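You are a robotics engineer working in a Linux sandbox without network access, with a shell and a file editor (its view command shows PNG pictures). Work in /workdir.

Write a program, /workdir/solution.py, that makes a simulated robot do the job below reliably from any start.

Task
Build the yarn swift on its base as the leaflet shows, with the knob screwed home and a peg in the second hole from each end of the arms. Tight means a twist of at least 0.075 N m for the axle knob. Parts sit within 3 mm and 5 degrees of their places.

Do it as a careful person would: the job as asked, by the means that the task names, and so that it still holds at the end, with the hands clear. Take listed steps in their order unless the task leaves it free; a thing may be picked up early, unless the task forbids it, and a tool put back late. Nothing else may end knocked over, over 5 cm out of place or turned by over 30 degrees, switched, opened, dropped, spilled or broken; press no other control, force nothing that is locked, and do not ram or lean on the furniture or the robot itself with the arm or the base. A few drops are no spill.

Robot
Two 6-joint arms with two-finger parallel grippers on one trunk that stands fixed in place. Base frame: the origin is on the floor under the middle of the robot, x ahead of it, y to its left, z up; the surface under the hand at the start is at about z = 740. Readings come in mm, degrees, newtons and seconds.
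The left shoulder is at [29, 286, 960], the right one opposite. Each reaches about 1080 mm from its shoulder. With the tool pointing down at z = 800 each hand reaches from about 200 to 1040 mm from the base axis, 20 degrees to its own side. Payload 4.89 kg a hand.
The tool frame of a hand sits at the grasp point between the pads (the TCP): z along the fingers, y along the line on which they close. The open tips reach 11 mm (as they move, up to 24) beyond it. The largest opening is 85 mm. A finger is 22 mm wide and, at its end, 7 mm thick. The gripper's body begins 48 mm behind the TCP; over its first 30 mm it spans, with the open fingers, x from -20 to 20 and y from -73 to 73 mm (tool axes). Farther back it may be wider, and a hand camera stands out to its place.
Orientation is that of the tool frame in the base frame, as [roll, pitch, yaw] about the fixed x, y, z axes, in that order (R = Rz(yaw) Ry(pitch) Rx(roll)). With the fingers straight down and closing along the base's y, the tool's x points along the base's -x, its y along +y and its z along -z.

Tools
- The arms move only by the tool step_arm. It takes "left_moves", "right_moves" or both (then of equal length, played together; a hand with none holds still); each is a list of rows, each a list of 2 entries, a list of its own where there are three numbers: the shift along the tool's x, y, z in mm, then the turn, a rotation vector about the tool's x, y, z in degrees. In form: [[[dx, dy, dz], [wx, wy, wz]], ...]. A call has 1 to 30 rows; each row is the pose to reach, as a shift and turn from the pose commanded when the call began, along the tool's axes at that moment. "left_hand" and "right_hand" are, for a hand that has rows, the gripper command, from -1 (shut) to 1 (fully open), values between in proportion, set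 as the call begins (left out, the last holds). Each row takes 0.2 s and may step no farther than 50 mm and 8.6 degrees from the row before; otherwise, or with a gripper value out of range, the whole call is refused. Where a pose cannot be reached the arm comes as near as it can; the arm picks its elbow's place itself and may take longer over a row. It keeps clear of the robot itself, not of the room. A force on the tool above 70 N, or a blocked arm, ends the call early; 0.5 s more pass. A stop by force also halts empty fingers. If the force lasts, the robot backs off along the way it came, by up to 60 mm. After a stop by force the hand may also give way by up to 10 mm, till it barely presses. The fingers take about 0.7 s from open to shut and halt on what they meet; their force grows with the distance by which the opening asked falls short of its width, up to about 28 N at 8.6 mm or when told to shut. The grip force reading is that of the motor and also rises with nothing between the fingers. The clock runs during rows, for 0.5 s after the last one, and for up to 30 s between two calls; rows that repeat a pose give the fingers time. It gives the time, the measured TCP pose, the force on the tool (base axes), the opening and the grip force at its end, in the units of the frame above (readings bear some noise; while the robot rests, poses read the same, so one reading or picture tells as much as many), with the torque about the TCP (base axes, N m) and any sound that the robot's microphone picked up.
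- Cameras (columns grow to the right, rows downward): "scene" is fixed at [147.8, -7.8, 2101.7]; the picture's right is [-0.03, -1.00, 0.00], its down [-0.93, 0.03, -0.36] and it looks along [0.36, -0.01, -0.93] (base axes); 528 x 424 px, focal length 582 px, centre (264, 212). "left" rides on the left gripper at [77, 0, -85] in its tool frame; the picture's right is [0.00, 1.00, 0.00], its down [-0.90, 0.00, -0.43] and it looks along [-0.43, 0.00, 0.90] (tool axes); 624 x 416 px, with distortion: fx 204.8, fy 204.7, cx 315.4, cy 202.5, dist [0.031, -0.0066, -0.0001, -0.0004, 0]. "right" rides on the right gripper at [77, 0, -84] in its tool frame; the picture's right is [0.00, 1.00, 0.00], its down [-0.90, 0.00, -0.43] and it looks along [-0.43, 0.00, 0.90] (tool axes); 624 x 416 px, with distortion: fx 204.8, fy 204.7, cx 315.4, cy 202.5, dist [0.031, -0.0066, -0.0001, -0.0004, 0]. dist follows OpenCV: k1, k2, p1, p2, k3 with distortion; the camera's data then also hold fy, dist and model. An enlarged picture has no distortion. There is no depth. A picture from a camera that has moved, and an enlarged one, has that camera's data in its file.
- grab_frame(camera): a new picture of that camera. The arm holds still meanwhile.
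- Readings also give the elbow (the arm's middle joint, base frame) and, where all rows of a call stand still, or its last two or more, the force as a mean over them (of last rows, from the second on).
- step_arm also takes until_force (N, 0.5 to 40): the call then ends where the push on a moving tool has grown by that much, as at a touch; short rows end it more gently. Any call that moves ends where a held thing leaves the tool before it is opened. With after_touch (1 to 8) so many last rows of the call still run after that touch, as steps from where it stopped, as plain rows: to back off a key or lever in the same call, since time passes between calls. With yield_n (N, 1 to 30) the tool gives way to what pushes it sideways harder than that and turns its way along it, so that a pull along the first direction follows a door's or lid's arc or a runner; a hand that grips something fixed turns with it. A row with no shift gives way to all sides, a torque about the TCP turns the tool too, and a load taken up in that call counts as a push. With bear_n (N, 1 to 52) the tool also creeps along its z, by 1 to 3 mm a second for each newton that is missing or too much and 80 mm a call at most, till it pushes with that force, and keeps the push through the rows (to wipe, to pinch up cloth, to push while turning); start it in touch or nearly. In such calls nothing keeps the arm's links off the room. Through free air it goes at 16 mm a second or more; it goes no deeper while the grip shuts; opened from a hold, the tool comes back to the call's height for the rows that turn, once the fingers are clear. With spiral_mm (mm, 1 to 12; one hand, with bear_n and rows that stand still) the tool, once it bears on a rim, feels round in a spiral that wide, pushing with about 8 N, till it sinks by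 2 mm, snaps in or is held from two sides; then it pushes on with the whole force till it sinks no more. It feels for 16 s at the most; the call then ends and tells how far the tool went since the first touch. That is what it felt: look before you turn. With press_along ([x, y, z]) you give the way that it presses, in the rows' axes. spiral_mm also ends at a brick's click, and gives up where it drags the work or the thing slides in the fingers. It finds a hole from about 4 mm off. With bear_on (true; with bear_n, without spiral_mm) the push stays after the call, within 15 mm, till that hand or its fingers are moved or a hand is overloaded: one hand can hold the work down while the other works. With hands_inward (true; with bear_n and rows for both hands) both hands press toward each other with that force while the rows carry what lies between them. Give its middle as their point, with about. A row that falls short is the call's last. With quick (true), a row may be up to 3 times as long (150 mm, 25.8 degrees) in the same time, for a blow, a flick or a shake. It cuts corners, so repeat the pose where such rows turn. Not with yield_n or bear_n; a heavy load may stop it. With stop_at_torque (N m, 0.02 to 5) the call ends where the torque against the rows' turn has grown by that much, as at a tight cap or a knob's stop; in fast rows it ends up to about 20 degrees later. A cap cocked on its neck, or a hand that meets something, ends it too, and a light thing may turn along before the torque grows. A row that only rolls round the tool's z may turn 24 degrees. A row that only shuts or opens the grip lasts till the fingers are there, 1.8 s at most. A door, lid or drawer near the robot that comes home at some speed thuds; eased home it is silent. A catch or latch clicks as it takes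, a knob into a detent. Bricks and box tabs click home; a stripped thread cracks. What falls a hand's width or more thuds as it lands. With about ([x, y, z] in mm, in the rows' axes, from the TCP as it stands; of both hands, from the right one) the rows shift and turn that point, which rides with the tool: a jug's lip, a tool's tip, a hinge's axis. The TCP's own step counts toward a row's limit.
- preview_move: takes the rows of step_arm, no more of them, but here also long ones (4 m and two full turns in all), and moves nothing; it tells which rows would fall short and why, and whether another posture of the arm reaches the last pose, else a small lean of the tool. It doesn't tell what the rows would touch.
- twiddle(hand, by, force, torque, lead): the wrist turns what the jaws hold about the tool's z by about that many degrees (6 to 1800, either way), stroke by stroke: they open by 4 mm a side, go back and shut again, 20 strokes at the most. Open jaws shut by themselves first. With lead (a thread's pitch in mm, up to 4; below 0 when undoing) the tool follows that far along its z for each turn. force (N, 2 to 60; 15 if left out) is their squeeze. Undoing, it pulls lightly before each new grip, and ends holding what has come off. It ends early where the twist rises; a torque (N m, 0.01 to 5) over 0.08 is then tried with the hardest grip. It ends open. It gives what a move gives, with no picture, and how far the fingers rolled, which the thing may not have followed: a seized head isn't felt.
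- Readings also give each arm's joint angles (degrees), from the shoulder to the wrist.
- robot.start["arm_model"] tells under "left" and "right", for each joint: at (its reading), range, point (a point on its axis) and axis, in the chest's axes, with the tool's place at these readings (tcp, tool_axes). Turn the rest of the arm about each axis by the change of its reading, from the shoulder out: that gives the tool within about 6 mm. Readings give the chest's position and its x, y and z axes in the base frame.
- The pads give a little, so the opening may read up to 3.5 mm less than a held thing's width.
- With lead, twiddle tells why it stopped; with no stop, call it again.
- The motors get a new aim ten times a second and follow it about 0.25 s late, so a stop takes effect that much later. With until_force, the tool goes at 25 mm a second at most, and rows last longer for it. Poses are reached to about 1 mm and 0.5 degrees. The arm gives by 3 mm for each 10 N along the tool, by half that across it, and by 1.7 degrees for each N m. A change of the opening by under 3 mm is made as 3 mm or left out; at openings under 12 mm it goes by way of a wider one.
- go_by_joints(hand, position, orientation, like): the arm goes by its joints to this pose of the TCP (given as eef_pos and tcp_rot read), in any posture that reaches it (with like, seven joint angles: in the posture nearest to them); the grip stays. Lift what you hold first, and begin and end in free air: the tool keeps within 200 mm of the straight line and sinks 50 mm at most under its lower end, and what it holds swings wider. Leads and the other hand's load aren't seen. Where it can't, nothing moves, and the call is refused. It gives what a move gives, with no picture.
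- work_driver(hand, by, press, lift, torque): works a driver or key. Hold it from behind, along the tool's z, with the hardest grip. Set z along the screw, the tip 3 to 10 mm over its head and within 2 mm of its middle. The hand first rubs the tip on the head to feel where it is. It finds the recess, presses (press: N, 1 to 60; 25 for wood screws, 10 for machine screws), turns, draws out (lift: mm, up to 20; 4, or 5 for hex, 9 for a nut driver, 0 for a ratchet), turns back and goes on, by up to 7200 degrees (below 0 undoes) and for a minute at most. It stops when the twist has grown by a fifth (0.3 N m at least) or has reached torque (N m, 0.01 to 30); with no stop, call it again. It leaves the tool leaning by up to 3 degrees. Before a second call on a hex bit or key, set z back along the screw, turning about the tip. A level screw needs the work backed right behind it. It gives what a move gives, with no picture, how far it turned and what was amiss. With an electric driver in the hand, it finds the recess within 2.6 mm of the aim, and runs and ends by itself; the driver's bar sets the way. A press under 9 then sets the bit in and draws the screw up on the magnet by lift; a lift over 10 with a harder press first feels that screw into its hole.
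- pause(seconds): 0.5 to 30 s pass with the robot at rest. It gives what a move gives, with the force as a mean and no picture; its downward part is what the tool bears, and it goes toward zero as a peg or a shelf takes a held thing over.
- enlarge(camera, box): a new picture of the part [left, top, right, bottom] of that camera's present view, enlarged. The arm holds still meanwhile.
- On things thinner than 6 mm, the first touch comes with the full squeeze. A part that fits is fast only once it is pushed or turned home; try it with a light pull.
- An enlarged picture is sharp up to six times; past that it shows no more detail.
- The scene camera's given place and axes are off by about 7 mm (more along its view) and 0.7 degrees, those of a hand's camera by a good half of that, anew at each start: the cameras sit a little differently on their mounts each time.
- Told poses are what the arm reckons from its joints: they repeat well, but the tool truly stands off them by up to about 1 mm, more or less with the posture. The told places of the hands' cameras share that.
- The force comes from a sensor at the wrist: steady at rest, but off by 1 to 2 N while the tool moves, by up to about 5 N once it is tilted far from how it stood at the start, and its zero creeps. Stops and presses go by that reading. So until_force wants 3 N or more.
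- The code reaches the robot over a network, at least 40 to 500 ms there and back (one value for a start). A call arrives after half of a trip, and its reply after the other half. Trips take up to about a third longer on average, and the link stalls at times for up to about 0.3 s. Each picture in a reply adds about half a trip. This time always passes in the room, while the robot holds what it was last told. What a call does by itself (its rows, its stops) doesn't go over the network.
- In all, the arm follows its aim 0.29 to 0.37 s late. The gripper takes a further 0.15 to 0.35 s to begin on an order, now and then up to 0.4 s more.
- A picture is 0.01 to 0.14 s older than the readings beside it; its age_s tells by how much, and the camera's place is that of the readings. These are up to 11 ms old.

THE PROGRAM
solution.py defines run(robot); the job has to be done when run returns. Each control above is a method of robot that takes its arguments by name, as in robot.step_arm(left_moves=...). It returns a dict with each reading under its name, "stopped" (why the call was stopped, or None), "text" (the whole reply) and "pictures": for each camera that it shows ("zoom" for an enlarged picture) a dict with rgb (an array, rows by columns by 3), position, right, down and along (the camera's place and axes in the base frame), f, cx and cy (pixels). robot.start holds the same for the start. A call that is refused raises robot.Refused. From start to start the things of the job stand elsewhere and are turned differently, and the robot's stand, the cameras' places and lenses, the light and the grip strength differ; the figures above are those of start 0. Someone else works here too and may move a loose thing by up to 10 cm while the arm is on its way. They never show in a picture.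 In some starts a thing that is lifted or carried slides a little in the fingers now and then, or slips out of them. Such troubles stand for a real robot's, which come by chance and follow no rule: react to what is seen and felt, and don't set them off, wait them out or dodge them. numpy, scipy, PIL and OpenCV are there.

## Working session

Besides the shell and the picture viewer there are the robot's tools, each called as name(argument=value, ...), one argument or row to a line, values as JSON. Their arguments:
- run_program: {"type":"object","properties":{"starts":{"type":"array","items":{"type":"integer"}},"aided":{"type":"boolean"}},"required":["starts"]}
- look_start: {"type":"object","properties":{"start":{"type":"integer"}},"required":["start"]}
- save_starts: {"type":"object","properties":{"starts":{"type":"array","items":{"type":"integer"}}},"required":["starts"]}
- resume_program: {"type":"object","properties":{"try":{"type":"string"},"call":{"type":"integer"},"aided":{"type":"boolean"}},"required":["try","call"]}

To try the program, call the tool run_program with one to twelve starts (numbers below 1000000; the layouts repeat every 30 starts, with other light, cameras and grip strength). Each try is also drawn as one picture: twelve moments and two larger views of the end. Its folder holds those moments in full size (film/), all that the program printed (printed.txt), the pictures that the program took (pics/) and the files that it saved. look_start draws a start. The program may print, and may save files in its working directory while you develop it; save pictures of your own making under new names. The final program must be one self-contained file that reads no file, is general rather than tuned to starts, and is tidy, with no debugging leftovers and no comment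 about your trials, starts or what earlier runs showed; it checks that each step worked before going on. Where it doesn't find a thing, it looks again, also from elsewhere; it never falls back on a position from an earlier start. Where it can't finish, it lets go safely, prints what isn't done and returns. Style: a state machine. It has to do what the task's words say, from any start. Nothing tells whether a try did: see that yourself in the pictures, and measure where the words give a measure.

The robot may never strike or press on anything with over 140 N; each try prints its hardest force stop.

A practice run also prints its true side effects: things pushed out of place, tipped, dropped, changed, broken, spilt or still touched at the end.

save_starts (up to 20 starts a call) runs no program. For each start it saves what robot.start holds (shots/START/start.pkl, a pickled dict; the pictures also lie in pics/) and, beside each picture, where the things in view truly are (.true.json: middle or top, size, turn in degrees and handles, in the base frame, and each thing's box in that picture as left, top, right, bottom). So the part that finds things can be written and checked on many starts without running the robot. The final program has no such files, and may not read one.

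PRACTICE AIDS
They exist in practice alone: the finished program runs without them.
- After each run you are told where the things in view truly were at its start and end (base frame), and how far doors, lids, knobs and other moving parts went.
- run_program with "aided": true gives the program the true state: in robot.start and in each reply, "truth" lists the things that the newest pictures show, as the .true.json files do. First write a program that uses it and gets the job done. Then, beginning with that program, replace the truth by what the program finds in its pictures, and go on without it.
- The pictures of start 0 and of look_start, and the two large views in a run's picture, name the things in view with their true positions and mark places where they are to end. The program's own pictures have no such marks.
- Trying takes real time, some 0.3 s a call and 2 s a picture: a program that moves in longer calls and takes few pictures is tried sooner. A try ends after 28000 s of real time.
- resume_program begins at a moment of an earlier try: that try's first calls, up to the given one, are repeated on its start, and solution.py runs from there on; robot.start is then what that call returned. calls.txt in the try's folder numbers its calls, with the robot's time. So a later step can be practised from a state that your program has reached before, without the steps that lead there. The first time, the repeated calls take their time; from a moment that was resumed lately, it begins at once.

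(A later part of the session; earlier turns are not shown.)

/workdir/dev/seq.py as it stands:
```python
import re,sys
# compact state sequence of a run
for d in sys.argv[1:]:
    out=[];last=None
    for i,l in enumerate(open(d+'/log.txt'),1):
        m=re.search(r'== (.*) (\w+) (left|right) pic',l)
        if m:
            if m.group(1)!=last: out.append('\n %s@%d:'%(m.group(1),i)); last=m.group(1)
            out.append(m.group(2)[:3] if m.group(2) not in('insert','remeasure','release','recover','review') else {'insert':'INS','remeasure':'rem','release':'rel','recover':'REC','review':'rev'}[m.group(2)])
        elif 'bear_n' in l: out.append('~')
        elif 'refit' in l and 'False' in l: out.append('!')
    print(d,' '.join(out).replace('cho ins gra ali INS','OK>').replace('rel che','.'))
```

```bash
cd /workdir && tail -c +22001 src/f_job.py
```

```text
t([part])
            return self.search
        part.inspected = True
        if part.kind == "knob" and norm((part.pose.p - self.base.pose.p)[:2]) < 4:
            return self.reach_knob
        plan = self.plan([self.hand], [part])
        self.relay = plan is None and self.plan(self.hands, self.loose(part.kind)) is None
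        if self.relay:
            plan = self.plan_relay([self.hand], part)
        if plan is None:
            return self.choose
        self.grip = plan[2]
        return self.grasp

    def enclose(self, tool, opening):
        """Brings the open fingers round the part, after a last look. Tells whether it was still there."""
        hand, part, before = self.hand, self.part, self.part.pose
        self.travel(tool.moved(-45 * tool.axis), opening)
        if not self.refit(part, [hand.photo(part.skin)], [3, 3, 0.3, 0.3, 0.3, 2], 3.0) or norm(part.pose.p - before.p) > 2.5:
            return False
        tool = tool.moved((part.pose(before.local(tool.p)) - tool.p) * FLAT)
        if hand.follow([tool.moved(-35 * tool.axis), tool, tool], 5, until_force=7):
            raise Trouble("the fingers met something on the way down")
        return True

    def grasp(self):
        """Takes the part and lifts it."""
        hand, part, grip = self.hand, self.part, self.grip
        _, tool, opening = self.world.stand(hand, equivalents(part.kind, part.pose), grip, part)
        if not self.enclose(tool, opening):
            return self.inspect
        hand.take(part, grip.width)
        on_guide = norm((part.pose.p - self.seat(self.step)[0].p)[:2]) < 5
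        hand.move([hand.aim.moved((self.seat(self.step)[2] + 15 if on_guide else 50) * Z)], 10)
        self.measure_hold()
        if self.wrong_face(part, grip.tool):
            return self.hand_over
        return self.set_down if self.relay else self.align

    def hand_over(self):
        """Passes a bar to the other hand, which takes it by the next face round: a quarter turn toward its right side up."""
        giver, taker, part = self.hand, self.other_hand, self.part
        held, top = giver.hold.inv(), -1 if self.step == UPPER_ARM else 1
        place = self.base.pose.p - 90 * X + 190 * Z
        options = []
        for grip, end in itertools.product(GRIPS[part.kind], (UPRIGHT, turn(Z, 180))):
            tool = Pose(R=end) @ grip.tool
            if abs(tool.axis[0]) < 0.1 and abs(tool.axis @ held.axis) < 0.3 and abs(tool.p[0] - held.p[0]) > 78:
                lie = swing((tool.axis + held.axis) * [0, 1, 1], -Z)
                for pose in (Pose(place, turn(Z, yaw) @ lie) for yaw in range(0, 360, 15)):
                    stances = ((giver, pose @ held), (taker, pose @ tool))
                    if all(hand.reaches(stance, 25) and stance.axis[1] * hand.side < -0.45 for hand, stance in stances):
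                        strain = sum((hand.posture(stance)[1] / 160) ** 2 for hand, stance in stances)
                        options.append((9 * top * tool.axis[2] + grip.cost + strain, pose, Grip(tool, grip.width)))
        if not options:
            raise Trouble("the hands cannot meet")
        _, pose, grip = min(options, key=lambda option: option[0])
        self.travel(pose @ held)
        self.measure_hold()
        part.pose, self.helper = giver.pose @ giver.hold, taker
        tool = part.pose @ grip.tool
        self.travel(tool.moved(-70 * tool.axis), grip.width + 26, taker)
        if taker.follow([tool, tool], 6, until_force=8):
            raise Trouble("the other hand does not get round the part")
        taker.take(part, grip.width)
        self.hand, self.helper, self.grip = taker, giver, grip
        self.dismiss_helper()
        self.measure_hold()
        return self.hand_over if self.wrong_face(part, grip.tool) else self.align

    def set_down(self):
        """Lays the load on a free spot, to take it again."""
        hand, part = self.hand, self.part
        tool = self.relay_spot(hand, part, Grip(hand.hold.inv(), self.grip.width), 4)
        if tool is None:
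            spot = next(self.world.free_spots(part, levelled(hand.pose @ hand.hold).R, hand.pose.p), None)
            if spot is None:
                raise Trouble("there is no room to lay the part down")
            tool = spot @ hand.hold.inv()
        self.travel(tool.moved(25 * Z))
        hand.follow([tool.moved(-16 * Z)], 4, until_force=4)
        part.pose, part.inspected = hand.pose @ hand.hold, False
        hand.let_go()
        return self.choose

    # ------------------------------------------------------------ states: setting a part in

    def side_view(self, over, side, points):
        """A pose a little to one side of the given one from which the points are not hidden by the loaded hand."""
        hand, right = self.hand, unit(over.R[:, 1] * FLAT)
        shifts = [side * far * right + back * np.cross(right, -Z) for far in (20, 45, 70) for back in (0, 35, -30, 60)]
        poses = [over.moved(shift) for shift in shifts if hand.reaches(over.moved(shift), 3)]
        poses.sort(key=lambda pose: norm(pose.p - over.p - side * 45 * right) / 200 - hand.sees(pose, points))
        return next((pose for pose in poses if self.world.room(hand, pose) > 8), over)

    def align(self):
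        """Measures the guide from both sides of the load, then holds the load just over it."""
        hand = self.hand
        self.tool = None
        self.tool = self.tool_at_seat()
        if self.tool is None:
            return self.set_down
        seat, guide, slide = self.seat(self.step)
        over = self.tool.moved((slide + 20) * Z)
        cover = guide.skin[np.linalg.norm(guide.skin - seat.p, axis=1) < (170 if guide is self.base else 105)]
        sides = [self.side_view(over, side, cover) for side in (-1, 1)]
        views = self.look(sorted(sides, key=lambda pose: norm(pose.p - hand.aim.p)), cover)
        guides = [guide] + [self.built[LOWER_ARM]] if self.step == UPPER_ARM else [guide]
        if not all(self.refit_built(thing, views) for thing in guides):
            return self.remeasure
        self.travel(self.tool_at_seat().moved((slide + 15) * Z))
        self.measure_hold()
        self.tool = self.tool_at_seat()
        seat = self.seat(self.step)[0]
        hand.settle_at(self.tool.moved((slide + 4) * seat.axis * np.sign(seat.axis[2])))
        return self.insert

    def insert(self):
        """Lowers the part by touch. Where it catches, it is rubbed to and fro under a light load."""
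        hand = self.hand
        seat, _, slide = self.seat(self.step)
        up = seat.axis * np.sign(seat.axis[2])
        wanted = KNOB_TRAVEL if self.step == KNOB else 0.0
        line = hand.aim.moved(-(hand.pose.p[2] - self.tool.p[2]) * up)
        rubs, lowest = 0, np.inf
        while True:
            hand.follow([line.moved((wanted - 6) * up)], 4, until_force=5)
            if hand.opening < self.grip.width - 5:
                raise Trouble("the part has left the fingers")
            short = hand.pose.p[2] - self.tool.p[2] - wanted
            rubs, lowest = 1 if short < lowest - 2 else rubs + 1, min(short, lowest)
            if short < (1.5 if rubs == 1 else 3):
                return self.screw if self.step == KNOB else self.release
            if rubs > 3:
                raise Trouble(f"the part catches {short:.0f} mm over its seat")
            centre, stroke = line.moved((short + wanted) * up), 0.5 + 1.3 * rubs
            strokes = [centre.moved(side * stroke * heading(a + 45 * rubs)) for a in (45, 135) for side in (1, -1, 0)]
            hand.follow(strokes, stroke / 2.7, bear_n=4, press_along=(-up @ hand.aim.R).tolist())

    def reach_knob(self):
        """Brings the fingers round a knob that is already on the axle."""
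        self.grip = GRIPS["knob"][0]
        _, tool, opening = self.world.stand(self.hand, equivalents("knob", levelled(self.part.pose)), self.grip, self.part, 45, 3)
        if tool is None:
            self.use(self.nearest_hand(self.part.pose.p))
            return self.inspect
        return self.screw if self.enclose(tool, opening) else self.inspect

    def hold_down(self):
        """The other hand presses on an end of the cross, leaning away from the knob, so that the swift stays as it stands."""
        helper = self.other_hand
        ends = [(bar, bar.pose([x, 0, 12])) for bar in (self.base, self.built[FOOT]) for x in (-108, 108)]
        for bar, end in sorted(ends, key=lambda option: norm(option[1] - helper.home.p) - norm(option[1] - self.hand.home.p))[:2]:
            tool = self.world.fingertips(helper, bar, end, [bearing(bar.pose.p - end) + yaw for yaw in (0, -15, 15)], -35)
            if tool:
                self.helper = helper
                self.touch(helper, tool)
                helper.follow([helper.aim] * 5, bear_n=HOLD_DOWN, bear_on=True, press_along=(-Z @ helper.aim.R).tolist())
                return

    def screw(self):
        """Turns the knob until it is tight. One that has not gone home before is first backed off."""
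        hand = self.hand
        self.hold_down()
        hand.load, self.part.pose = None, self.seat(KNOB)[0]
        for by in [-360] * (self.rounds[KNOB, "check"] > 0) + [1080] * 5:
            reply = hand.read(self.robot.twiddle(hand=hand.name, by=by, force=15, torque=KNOB_TWIST, lead=KNOB_PITCH * np.sign(by)))
            hand.aim = hand.pose
            if by > 0 and "torque" in (reply["stopped"] or ""):
                self.dismiss_helper()
                return self.release
        raise Trouble("the knob does not get tight")

    def release(self):
        self.part.pose = self.seat(self.step)[0]
        self.hand.let_go()
        return self.check

    def seated(self, step, part, views):
        """Whether the views show the part in the place of the step."""
        if not self.refit(part, views):
            return False
        seat = self.seat(step)[0]
        off, lean = part.pose.p - seat.p, angle_between(part.pose.axis, seat.axis)
        if part.kind in ("hub", "rest"):
            lean = min(lean, 180 - lean)
        skew = abs(wrap(part.pose.yaw - seat.yaw, 180)) if part.kind in BARS else 0
        return norm(off[:2]) < 6 and abs(off[2]) < 2.5 and lean < 4 and skew < 10

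    def check(self):
        """Looks whether the part sits where it belongs."""
        step = self.step
        if not self.seated(step, self.part, self.look_at(self.part)):
            raise Trouble("the part is not seen in its place")
        self.built[step] = self.part
        return self.remeasure if step == KNOB else self.choose

    # ------------------------------------------------------------ states: the end, and setbacks

    def review(self):
        """Turns the arms as the leaflet shows them if they have drifted, goes over the small parts and leaves the swift."""
        self.swivel = wrap(self.base.pose.yaw + ARM_ANGLE - self.built[LOWER_ARM].pose.yaw, 180)
        if abs(self.swivel) > 1.2 and self.rounds[DONE, "turn_arms"] < 3:
            return self.turn_arms
        views = self.look_around(self.base.pose.p)
        for step in range(KNOB, DONE):
            part = self.built[step]
            if not self.seated(step, part, views) and not self.seated(step, part, self.look_at(part)):
                self.part = self.built.pop(step)
                raise Trouble("the part is no longer in its place")
        self.travel(self.hand.home)
        print("The yarn swift is built.")
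        return None

    def turn_arms(self):
        """Takes an arm between the knob and a peg and leads it round the axle by the swivel angle."""
        arc = [self.about_axle(angle) for angle in np.linspace(0, self.swivel, 3 + int(abs(self.swivel) / 3))]
        options = [(*self.world.stand(hand, [pose], grip, arm), hand, grip, arm)
                   for hand in self.hands for arm in self.rotor if arm.kind == "arm"
                   for pose in equivalents("arm", arm.pose) for grip in GRIPS["arm"]]
        options.sort(key=lambda option: option[0] - abs(option[4].tool.p[0]) / 30 + (option[3] is not self.hand))
        for _, tool, opening, hand, self.grip, self.part in options:
            if tool and hand.reaches(arc[-1] @ tool.moved(45 * Z), 5):
                self.use(hand)
                if self.enclose(tool, opening):
                    hand.shut(self.grip.width)
                    hand.follow([shift @ hand.aim for shift in [*arc, arc[-1]]], 4, until_force=8)
                    hand.let_go()
                    self.swivel_model(self.swivel)
                return self.remeasure
        raise Trouble("no hand can turn the arms")

    def swivel_model(self, angle):
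        for part in self.rotor:
            part.pose = self.about_axle(angle) @ part.pose

    @contextlib.contextmanager
    def arms_turned(self):
        """Supposes for a while that the arms have been turned by the swivel angle."""
        self.swivel_model(self.swivel)
        yield
        self.swivel_model(-self.swivel)

    def recover(self):
        """Gets the hand clear and goes back to where the trouble can be seen."""
        hand, part = self.hand, self.part
        hand.read(self.robot.pause(seconds=1.5))
        hand.aim = hand.pose
        self.dismiss_helper()
        if hand.load and hand.opening > self.grip.width - 5:
            seat, _, slide = self.seat(self.step)
            depth = seat.p[2] + slide + 15 - (hand.pose @ hand.hold).p[2]
            if depth > 0:
                hand.move([hand.aim.moved(depth * Z)], 6)
            again = self.hand_over if self.wrong_face(part, hand.hold.inv()) else self.align
            return again if self.rounds[self.step, "recover"] % 3 else self.set_down
        lost = hand.load
        if lost:
            lost.pose = hand.pose @ hand.hold
        if hand.pose.p[2] < self.world.table + 200:
            hand.let_go()
        hand.load = None
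        if not self.surveyed:
            return self.survey
        if lost and norm((lost.pose.p - self.seat(self.step)[0].p)[:2]) < 8 and lost.kind != "knob":
            lost.pose = self.seat(self.step)[0]
            return self.check
        if lost:
            self.forget([lost])
            return self.search
        if part:
            part.inspected = False
        return self.remeasure

    def give_up(self):
        """Lays down what is held and takes the hand away."""
        print("Not done: " + (", ".join(STEPS[step][0] for step in range(DONE) if step not in self.built) or "the last look"))
        self.dismiss_helper()
        if self.hand.load:
            self.set_down()
        self.travel(self.hand.home, Hand.OPEN)
        return None


def run(robot):
    Job(robot).run()
```

```bash
cd /workdir && python dev/seq.py runs/026_start95 runs/026_start99 | cut -c1-3000
```

```text
runs/026_start95 
 cross foot@1: sur tak cho ins gra ali REC sea cho ins gra han han ali INS . 
 hub@49: cho ins gra ali REC sea cho ins gra ! ins ! sea OK> . 
 lower arm@92: cho ins gra ali REC sea OK> . 
 upper arm@124: cho ins gra ali REC sea OK> . 
 knob@157: cho ins gra ali REC sea OK> scr ~ . 
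 peg 1@196: rem cho ins gra ali REC sea OK> . 
 peg 2@236: cho ins gra ali REC sea ! ! ! ! ! ! ! tak cho sea cho sea ! ! ! ! ! ! ! ! tak cho sea cho sea ! OK> . 
 peg 3@331: cho ins ! sea ! cho ins ! sea ! ! ! cho ins cho ins cho tur rem cho ins ! sea ! ! cho ins cho ins gra set cho ins gra REC sea cho ins gra ali REC sea cho ins gra ali ! rem ali INS . 
 peg 4@451: cho ins cho tur rem cho ins ! sea ! cho ins gra set cho ins gra ali REC sea OK> . 
 yarn rest 1@517: cho ins gra ali REC sea OK> . 
 yarn rest 2@550: cho ins gra ali REC sea cho ins gra ali ! rem ali ! rem ali ! rem ali ! rem ali ! rem ali ! rem ali ! rem ali ! rem ali ! rem ali ! rem ali ! rem ali ! rem ali ! rem giv set
runs/026_start99 
 cross foot@1: sur tak cho ins gra ali REC sea cho ins gra ! ins ! sea cho ins cho pus sea cho sea cho ins cho pus sea cho sea OK> . 
 hub@80: cho ins gra ali REC sea OK> . 
 lower arm@112: cho ins gra ali REC sea OK> . 
 upper arm@144: cho ins gra ali REC sea cho ins gra ali REC sea OK> . 
 knob@192: cho ins gra ali REC sea OK> ~ scr ~ . 
 peg 1@232: rem cho ins gra ali REC sea OK> . 
 peg 2@271: cho ins gra ali REC sea OK> . 
 peg 3@303: cho ins gra ali REC sea OK> . 
 peg 4@335: cho ins gra ali REC sea cho ins gra set cho ins gra set cho ins ! sea cho ins gra ali ! rem ali INS . 
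 yarn rest 1@404: cho ins gra ali REC sea cho ins gra ali ! rem ali ! rem ali ! rem ali ! rem ali ! rem ali ! rem ali ! rem ali ! rem ali ! rem ali ! rem ali ! rem ali ! rem ali ! rem giv set
```

```bash
cd /workdir && cat dev/hook.py dev/x_drop.py dev/build.sh dev/seq.py
```

```text
# ======================= dev hook (not part of the final program)
import pickle as _pk, time as _tm, traceback as _tb, builtins as _bi
np.set_printoptions(precision=2, suppress=True, linewidth=200)
_VERB = False; _LOG = []; _SHOTS = []; _ST = dict(calls=0, truth={}, state='', clock=0, job=None)
_N = {'cross foot':'foot','swift hub':'hub','swift arm':'arm','skein peg':'peg','yarn rest':'rest','axle knob':'knob','swift base':'base','arm board':'arm tray','fittings board':'fittings tray'}
def _log(*a): _LOG.append('[%d %.0fs] ' % (_ST['calls'], _ST['clock']) + ' '.join(str(x) for x in a))
def _ps(p): return '%s y%.1f ax%s%s' % (p.p, p.yaw, np.round(np.degrees(p.axis[:2]), 1), 'v' if p.axis[2] < 0 else '')
def _tr(kind, p):
    c = [t for t in _ST['truth'].get(kind, [])]
    if not c: return ''
    t = min(c, key=lambda t: norm(np.array(t['centre']) - p))
    return 'T%s y%s t%s' % (np.round(p - np.array(t['centre']) + (34 * Z if kind == 'base' else 0), 1), t['yaw'], t['tilt'])
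class _Robot:
    def __init__(s, r):
        s.r = r; s.start = dict(r.start); s.Refused = r.Refused
        if not {'left', 'right'} <= set(s.start.get('pictures', {})):
            s.start.update(r.pause(seconds=0.5)); s.start['pictures'] = {h: r.grab_frame(camera=h)['pictures'][h] for h in ('left', 'right')}
        s.start.setdefault('arm_model', {'left': {'point': [[60, 420, 0]]}, 'right': {'point': [[60, -420, 0]]}})
    def __getattr__(s, name):
        f = getattr(s.r, name)
        def g(**kw):
            _ST['calls'] += 1
            try: r = f(**kw)
            except Exception as e:
                _log('REFUSED', name, e); raise
            _ST['clock'] = r.get('clock', _ST['clock'])
            if r.get('truth'):
                d = {}
                for t in r['truth']: d.setdefault(_N.get(t['name']), []).append(t)
                _ST['truth'].update(d)
            h = kw.get('hand') or kw.get('camera') or ('left' if 'left_moves' in kw else 'right' if 'right_moves' in kw else _ST['job'].hand.name)
            extra = [l for l in r['text'].split('\n') if l and not l.startswith(('left', 'right', 'chest', 'clock', 'stopped', 'picture', 'hardest'))] if name not in ('enlarge', 'grab_frame') else []
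            if r['stopped'] or extra or any(k in kw for k in ('until_force', 'bear_n')):
                _log('  .', name, {k: v for k, v in kw.items() if 'moves' not in k}, r[h + '_eef_pos'], 'F', r[h + '_ft_force'], 'T', r[h + '_wrist_torque'], 'op', r[h + '_opening'], (r['stopped'] or '')[:60], extra or '')
            if name in ('enlarge', 'grab_frame'):
                H = [x for x in _ST['job'].hands if x.name == h][0]
                pic = dict(r['pictures']['zoom' if name == 'enlarge' else h])
                pic['jpg'] = cv2.imencode('.jpg', pic.pop('rgb'), [1, 97, cv2.IMWRITE_JPEG_SAMPLING_FACTOR, cv2.IMWRITE_JPEG_SAMPLING_FACTOR_444])[1]
                tp = camera_pose(pic) @ H.eye.inv()
                if _VERB: _log('    pic creep', tp.p - H.pose.p, 'vs aim', tp.p - H.aim.p, turn_of(tp.R @ H.aim.R.T))
                pic.update(pose=(tp.p, tp.R), opening=H.opening, hand=h, tag='%s/%s' % (_ST['job'].step_name, _ST['state']), truth=r.get('truth'),
                           mount=(H.mount.p, H.mount.R), cast=H.cast, world=[(t.kind, t.pose.p, t.pose.R) for t in _ST['job'].world.things], hold=H.load and (H.load.kind, H.hold.p, H.hold.R))
                _SHOTS.append(pic)
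            return r
        return g
def _wrap(cls, name, after=None, state=False):
    if not hasattr(cls, name): return
    f = getattr(cls, name)
    def g(s, *a, **k):
        if state: _ST['state'] = name; _log('==', s.step_name, name, s.hand.name, 'pic', len(_SHOTS))
        old = after and after(s, a, None, None)
        r = f(s, *a, **k)
        if after: after(s, a, r, old or True)
        return r
    g.__name__ = name
    setattr(cls, name, g)
_FITS = []
_fp = fit_pose
def fit_pose(*a, **k):
    f = _fp(*a, **k); _FITS.append(f); return f
def _refit(s, a, r, old):
    if old is None: _FITS.clear(); return a[0].pose
    f = ([f for f in _FITS if f.pose is a[0].pose] or [max(_FITS, key=lambda f: f.score)])[0]
    _log('  refit', a[0].kind, r, 's%.2f n%d' % (f.score, f.points), [round(x.score, 2) for x in _FITS] if len(_FITS) > 1 else '', _ps(f.pose), 'd', f.pose.p - old.p, _tr(a[0].kind, f.pose.p))
def _hold(s, a, r, old):
    if old is None: _FITS.clear(); return s.hand.hold
    h = s.hand; f = max(_FITS[1:] or _FITS, key=lambda f: f.score); w = h.pose.inv() @ f.pose
    _log('  hold s%.2f/%.2f' % (_FITS[0].score, f.score), h.hold.p, 'd', h.hold.p - old.p, turn_of(h.hold.R @ old.R.T), 'alt', w.p - old.p, turn_of(w.R @ old.R.T), _tr(h.load.kind, (h.pose @ h.hold).p))
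def _cal(s, a, r, old):
    if old is None: _FITS.clear(); return
    _log('  calibrate', r, [round(f.score, 2) for f in _FITS], _ps(a[0].pose), s.hand.mount.p, turn_of(s.hand.mount.R), 'cast', s.hand.cast)
def _plan(s, a, r, old):
    if old is not None and r and _ST['state'] == 'inspect': _log('  plan', r[0].name, r[1].kind, _ps(r[1].pose), 'grip', GRIPS[r[1].kind].index(r[2]))
def _stock(s, a, r, old):
    if old is None: return [list(s.things)]
    _log('  stock', '; '.join('%s %s' % (t.kind, _ps(t.pose)) for t in s.things if t not in old[0]))
def _susp(s, a, r, old):
    if old is not None: _log('  suspects', a[1], '; '.join(_ps(t.pose) for t in r[:4]), 'TRUTH', [(t['centre'], t['yaw'], t['tilt']) for t in _ST['truth'].get(a[1], [])])
_wrap(World, 'suspects', _susp)
def _leaf(s, a, r, old):
    if old is not None: _log('  leaflet', [_ps(t.pose) for t in s.of_kind('leaflet')])
_wrap(World, 'find_leaflet', _leaf)
def _settle(s, a, r, old):
    if old is None: return [_ST['calls']]
    _log('  settle x%d' % (_ST['calls'] - old[0]), 'goal', a[0].p, 'miss', s.pose.p - a[0].p, turn_of(s.pose.R @ a[0].R.T), 'slack/roll', np.array(s.posture(s.pose)))
_wrap(Job, 'refit', _refit); _wrap(Job, 'measure_hold', _hold); _wrap(Job, 'calibrate', _cal); _wrap(Job, 'plan', _plan); _wrap(Job, 'plan_relay', _plan); _wrap(World, 'take_stock', _stock); _wrap(Hand, 'settle_at', _settle)
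for _n in 'survey choose inspect search grasp align insert screw release check recover finish give_up set_down turn_arms review hand_over push take_stock remeasure reach_knob'.split(): _wrap(Job, _n, state=True)
def print(*a):
    _log('PRINT', *a); _bi.print(*[str(x)[:150] for x in a])
def run(robot):
    t = _tm.time(); job = _ST['job'] = Job(_Robot(robot))
    try:
        if '_custom' in globals(): _custom(job)
        else: job.run()
    except Exception: _log(_tb.format_exc()); _bi.print(_tb.format_exc()[-600:])
    finally:
        _log('real %.0f s cpu %.0f s pics %d' % (_tm.time() - t, _tm.process_time(), len(_SHOTS)))
        open('log.txt', 'w').write('\n'.join(_LOG) + '\n'); _pk.dump(_SHOTS, open('shots.pkl', 'wb'))
# dev only: lets the load go in the first carry of chosen steps
_rng = np.random.default_rng(); _DROPPED = collections.Counter(); _LEFT = {}
_mv = Hand.move
def _move(s, poses, step=40.0, opening=None):
    j = _ST['job']
    if j.step >= _END: raise KeyboardInterrupt
    if s.load and _DROPPED[j.step] < _STEPS.get(j.step, 0) and _ST['state'] == 'align':
        left = _LEFT.setdefault(j.step, _rng.choice([_rng.uniform(0, 90), _rng.uniform(30, 420)])); last = s.aim; path = []
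        for p in poses:
            n = int(norm(p.p - last.p) / 40) + 1
            path += [Pose(last.p + (p.p - last.p) * k / n, turn(turn_of(p.R @ last.R.T), k / n) @ last.R) for k in range(1, n + 1)]; last = p
        d = np.cumsum([norm(b.p - a.p) for a, b in zip([s.aim] + path, path)])
        if d[-1] > left or _LEFT.get((j.step, 'n'), 0) >= 1:
            k = max(min(int(np.searchsorted(d, left)), len(path) - 1) - 2, 0); _DROPPED[j.step] += 1; _LEFT.clear()
            if k: s.follow(path[:k])
            s.follow(path[k:k + 4], opening=s.opening + 12); s.set_opening(0)
            _log('  DROP', j.step_name, s.pose.p); raise Trouble('dropped')
        _LEFT[j.step] -= d[-1]; _LEFT[j.step, 'n'] = 1
    return _mv(s, poses, step, opening)
Hand.move = _move
def _custom(job):
    try: job.run()
    except KeyboardInterrupt: print('END OF TEST')
_pr = print
def print(*a):
    if 'dropped' in str(a[0]) or 'no grip' in str(a[0]): _log('PRINT', *a)
    else: _pr(*a)
#!/bin/sh
cd /workdir
if [ "$1" = final ]; then cat src/*.py > solution.py; else cat src/*.py dev/hook.py $1 > solution.py; fi
python -c "import ast;ast.parse(open('solution.py').read())" && wc -l solution.py
import re,sys
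# compact state sequence of a run
for d in sys.argv[1:]:
    out=[];last=None
    for i,l in enumerate(open(d+'/log.txt'),1):
        m=re.search(r'== (.*) (\w+) (left|right) pic',l)
        if m:
            if m.group(1)!=last: out.append('\n %s@%d:'%(m.group(1),i)); last=m.group(1)
            out.append(m.group(2)[:3] if m.group(2) not in('insert','remeasure','release','recover','review') else {'insert':'INS','remeasure':'rem','release':'rel','recover':'REC','review':'rev'}[m.group(2)])
        elif 'bear_n' in l: out.append('~')
        elif 'refit' in l and 'False' in l: out.append('!')
    print(d,' '.join(out).replace('cho ins gra ali INS','OK>').replace('rel che','.'))
```

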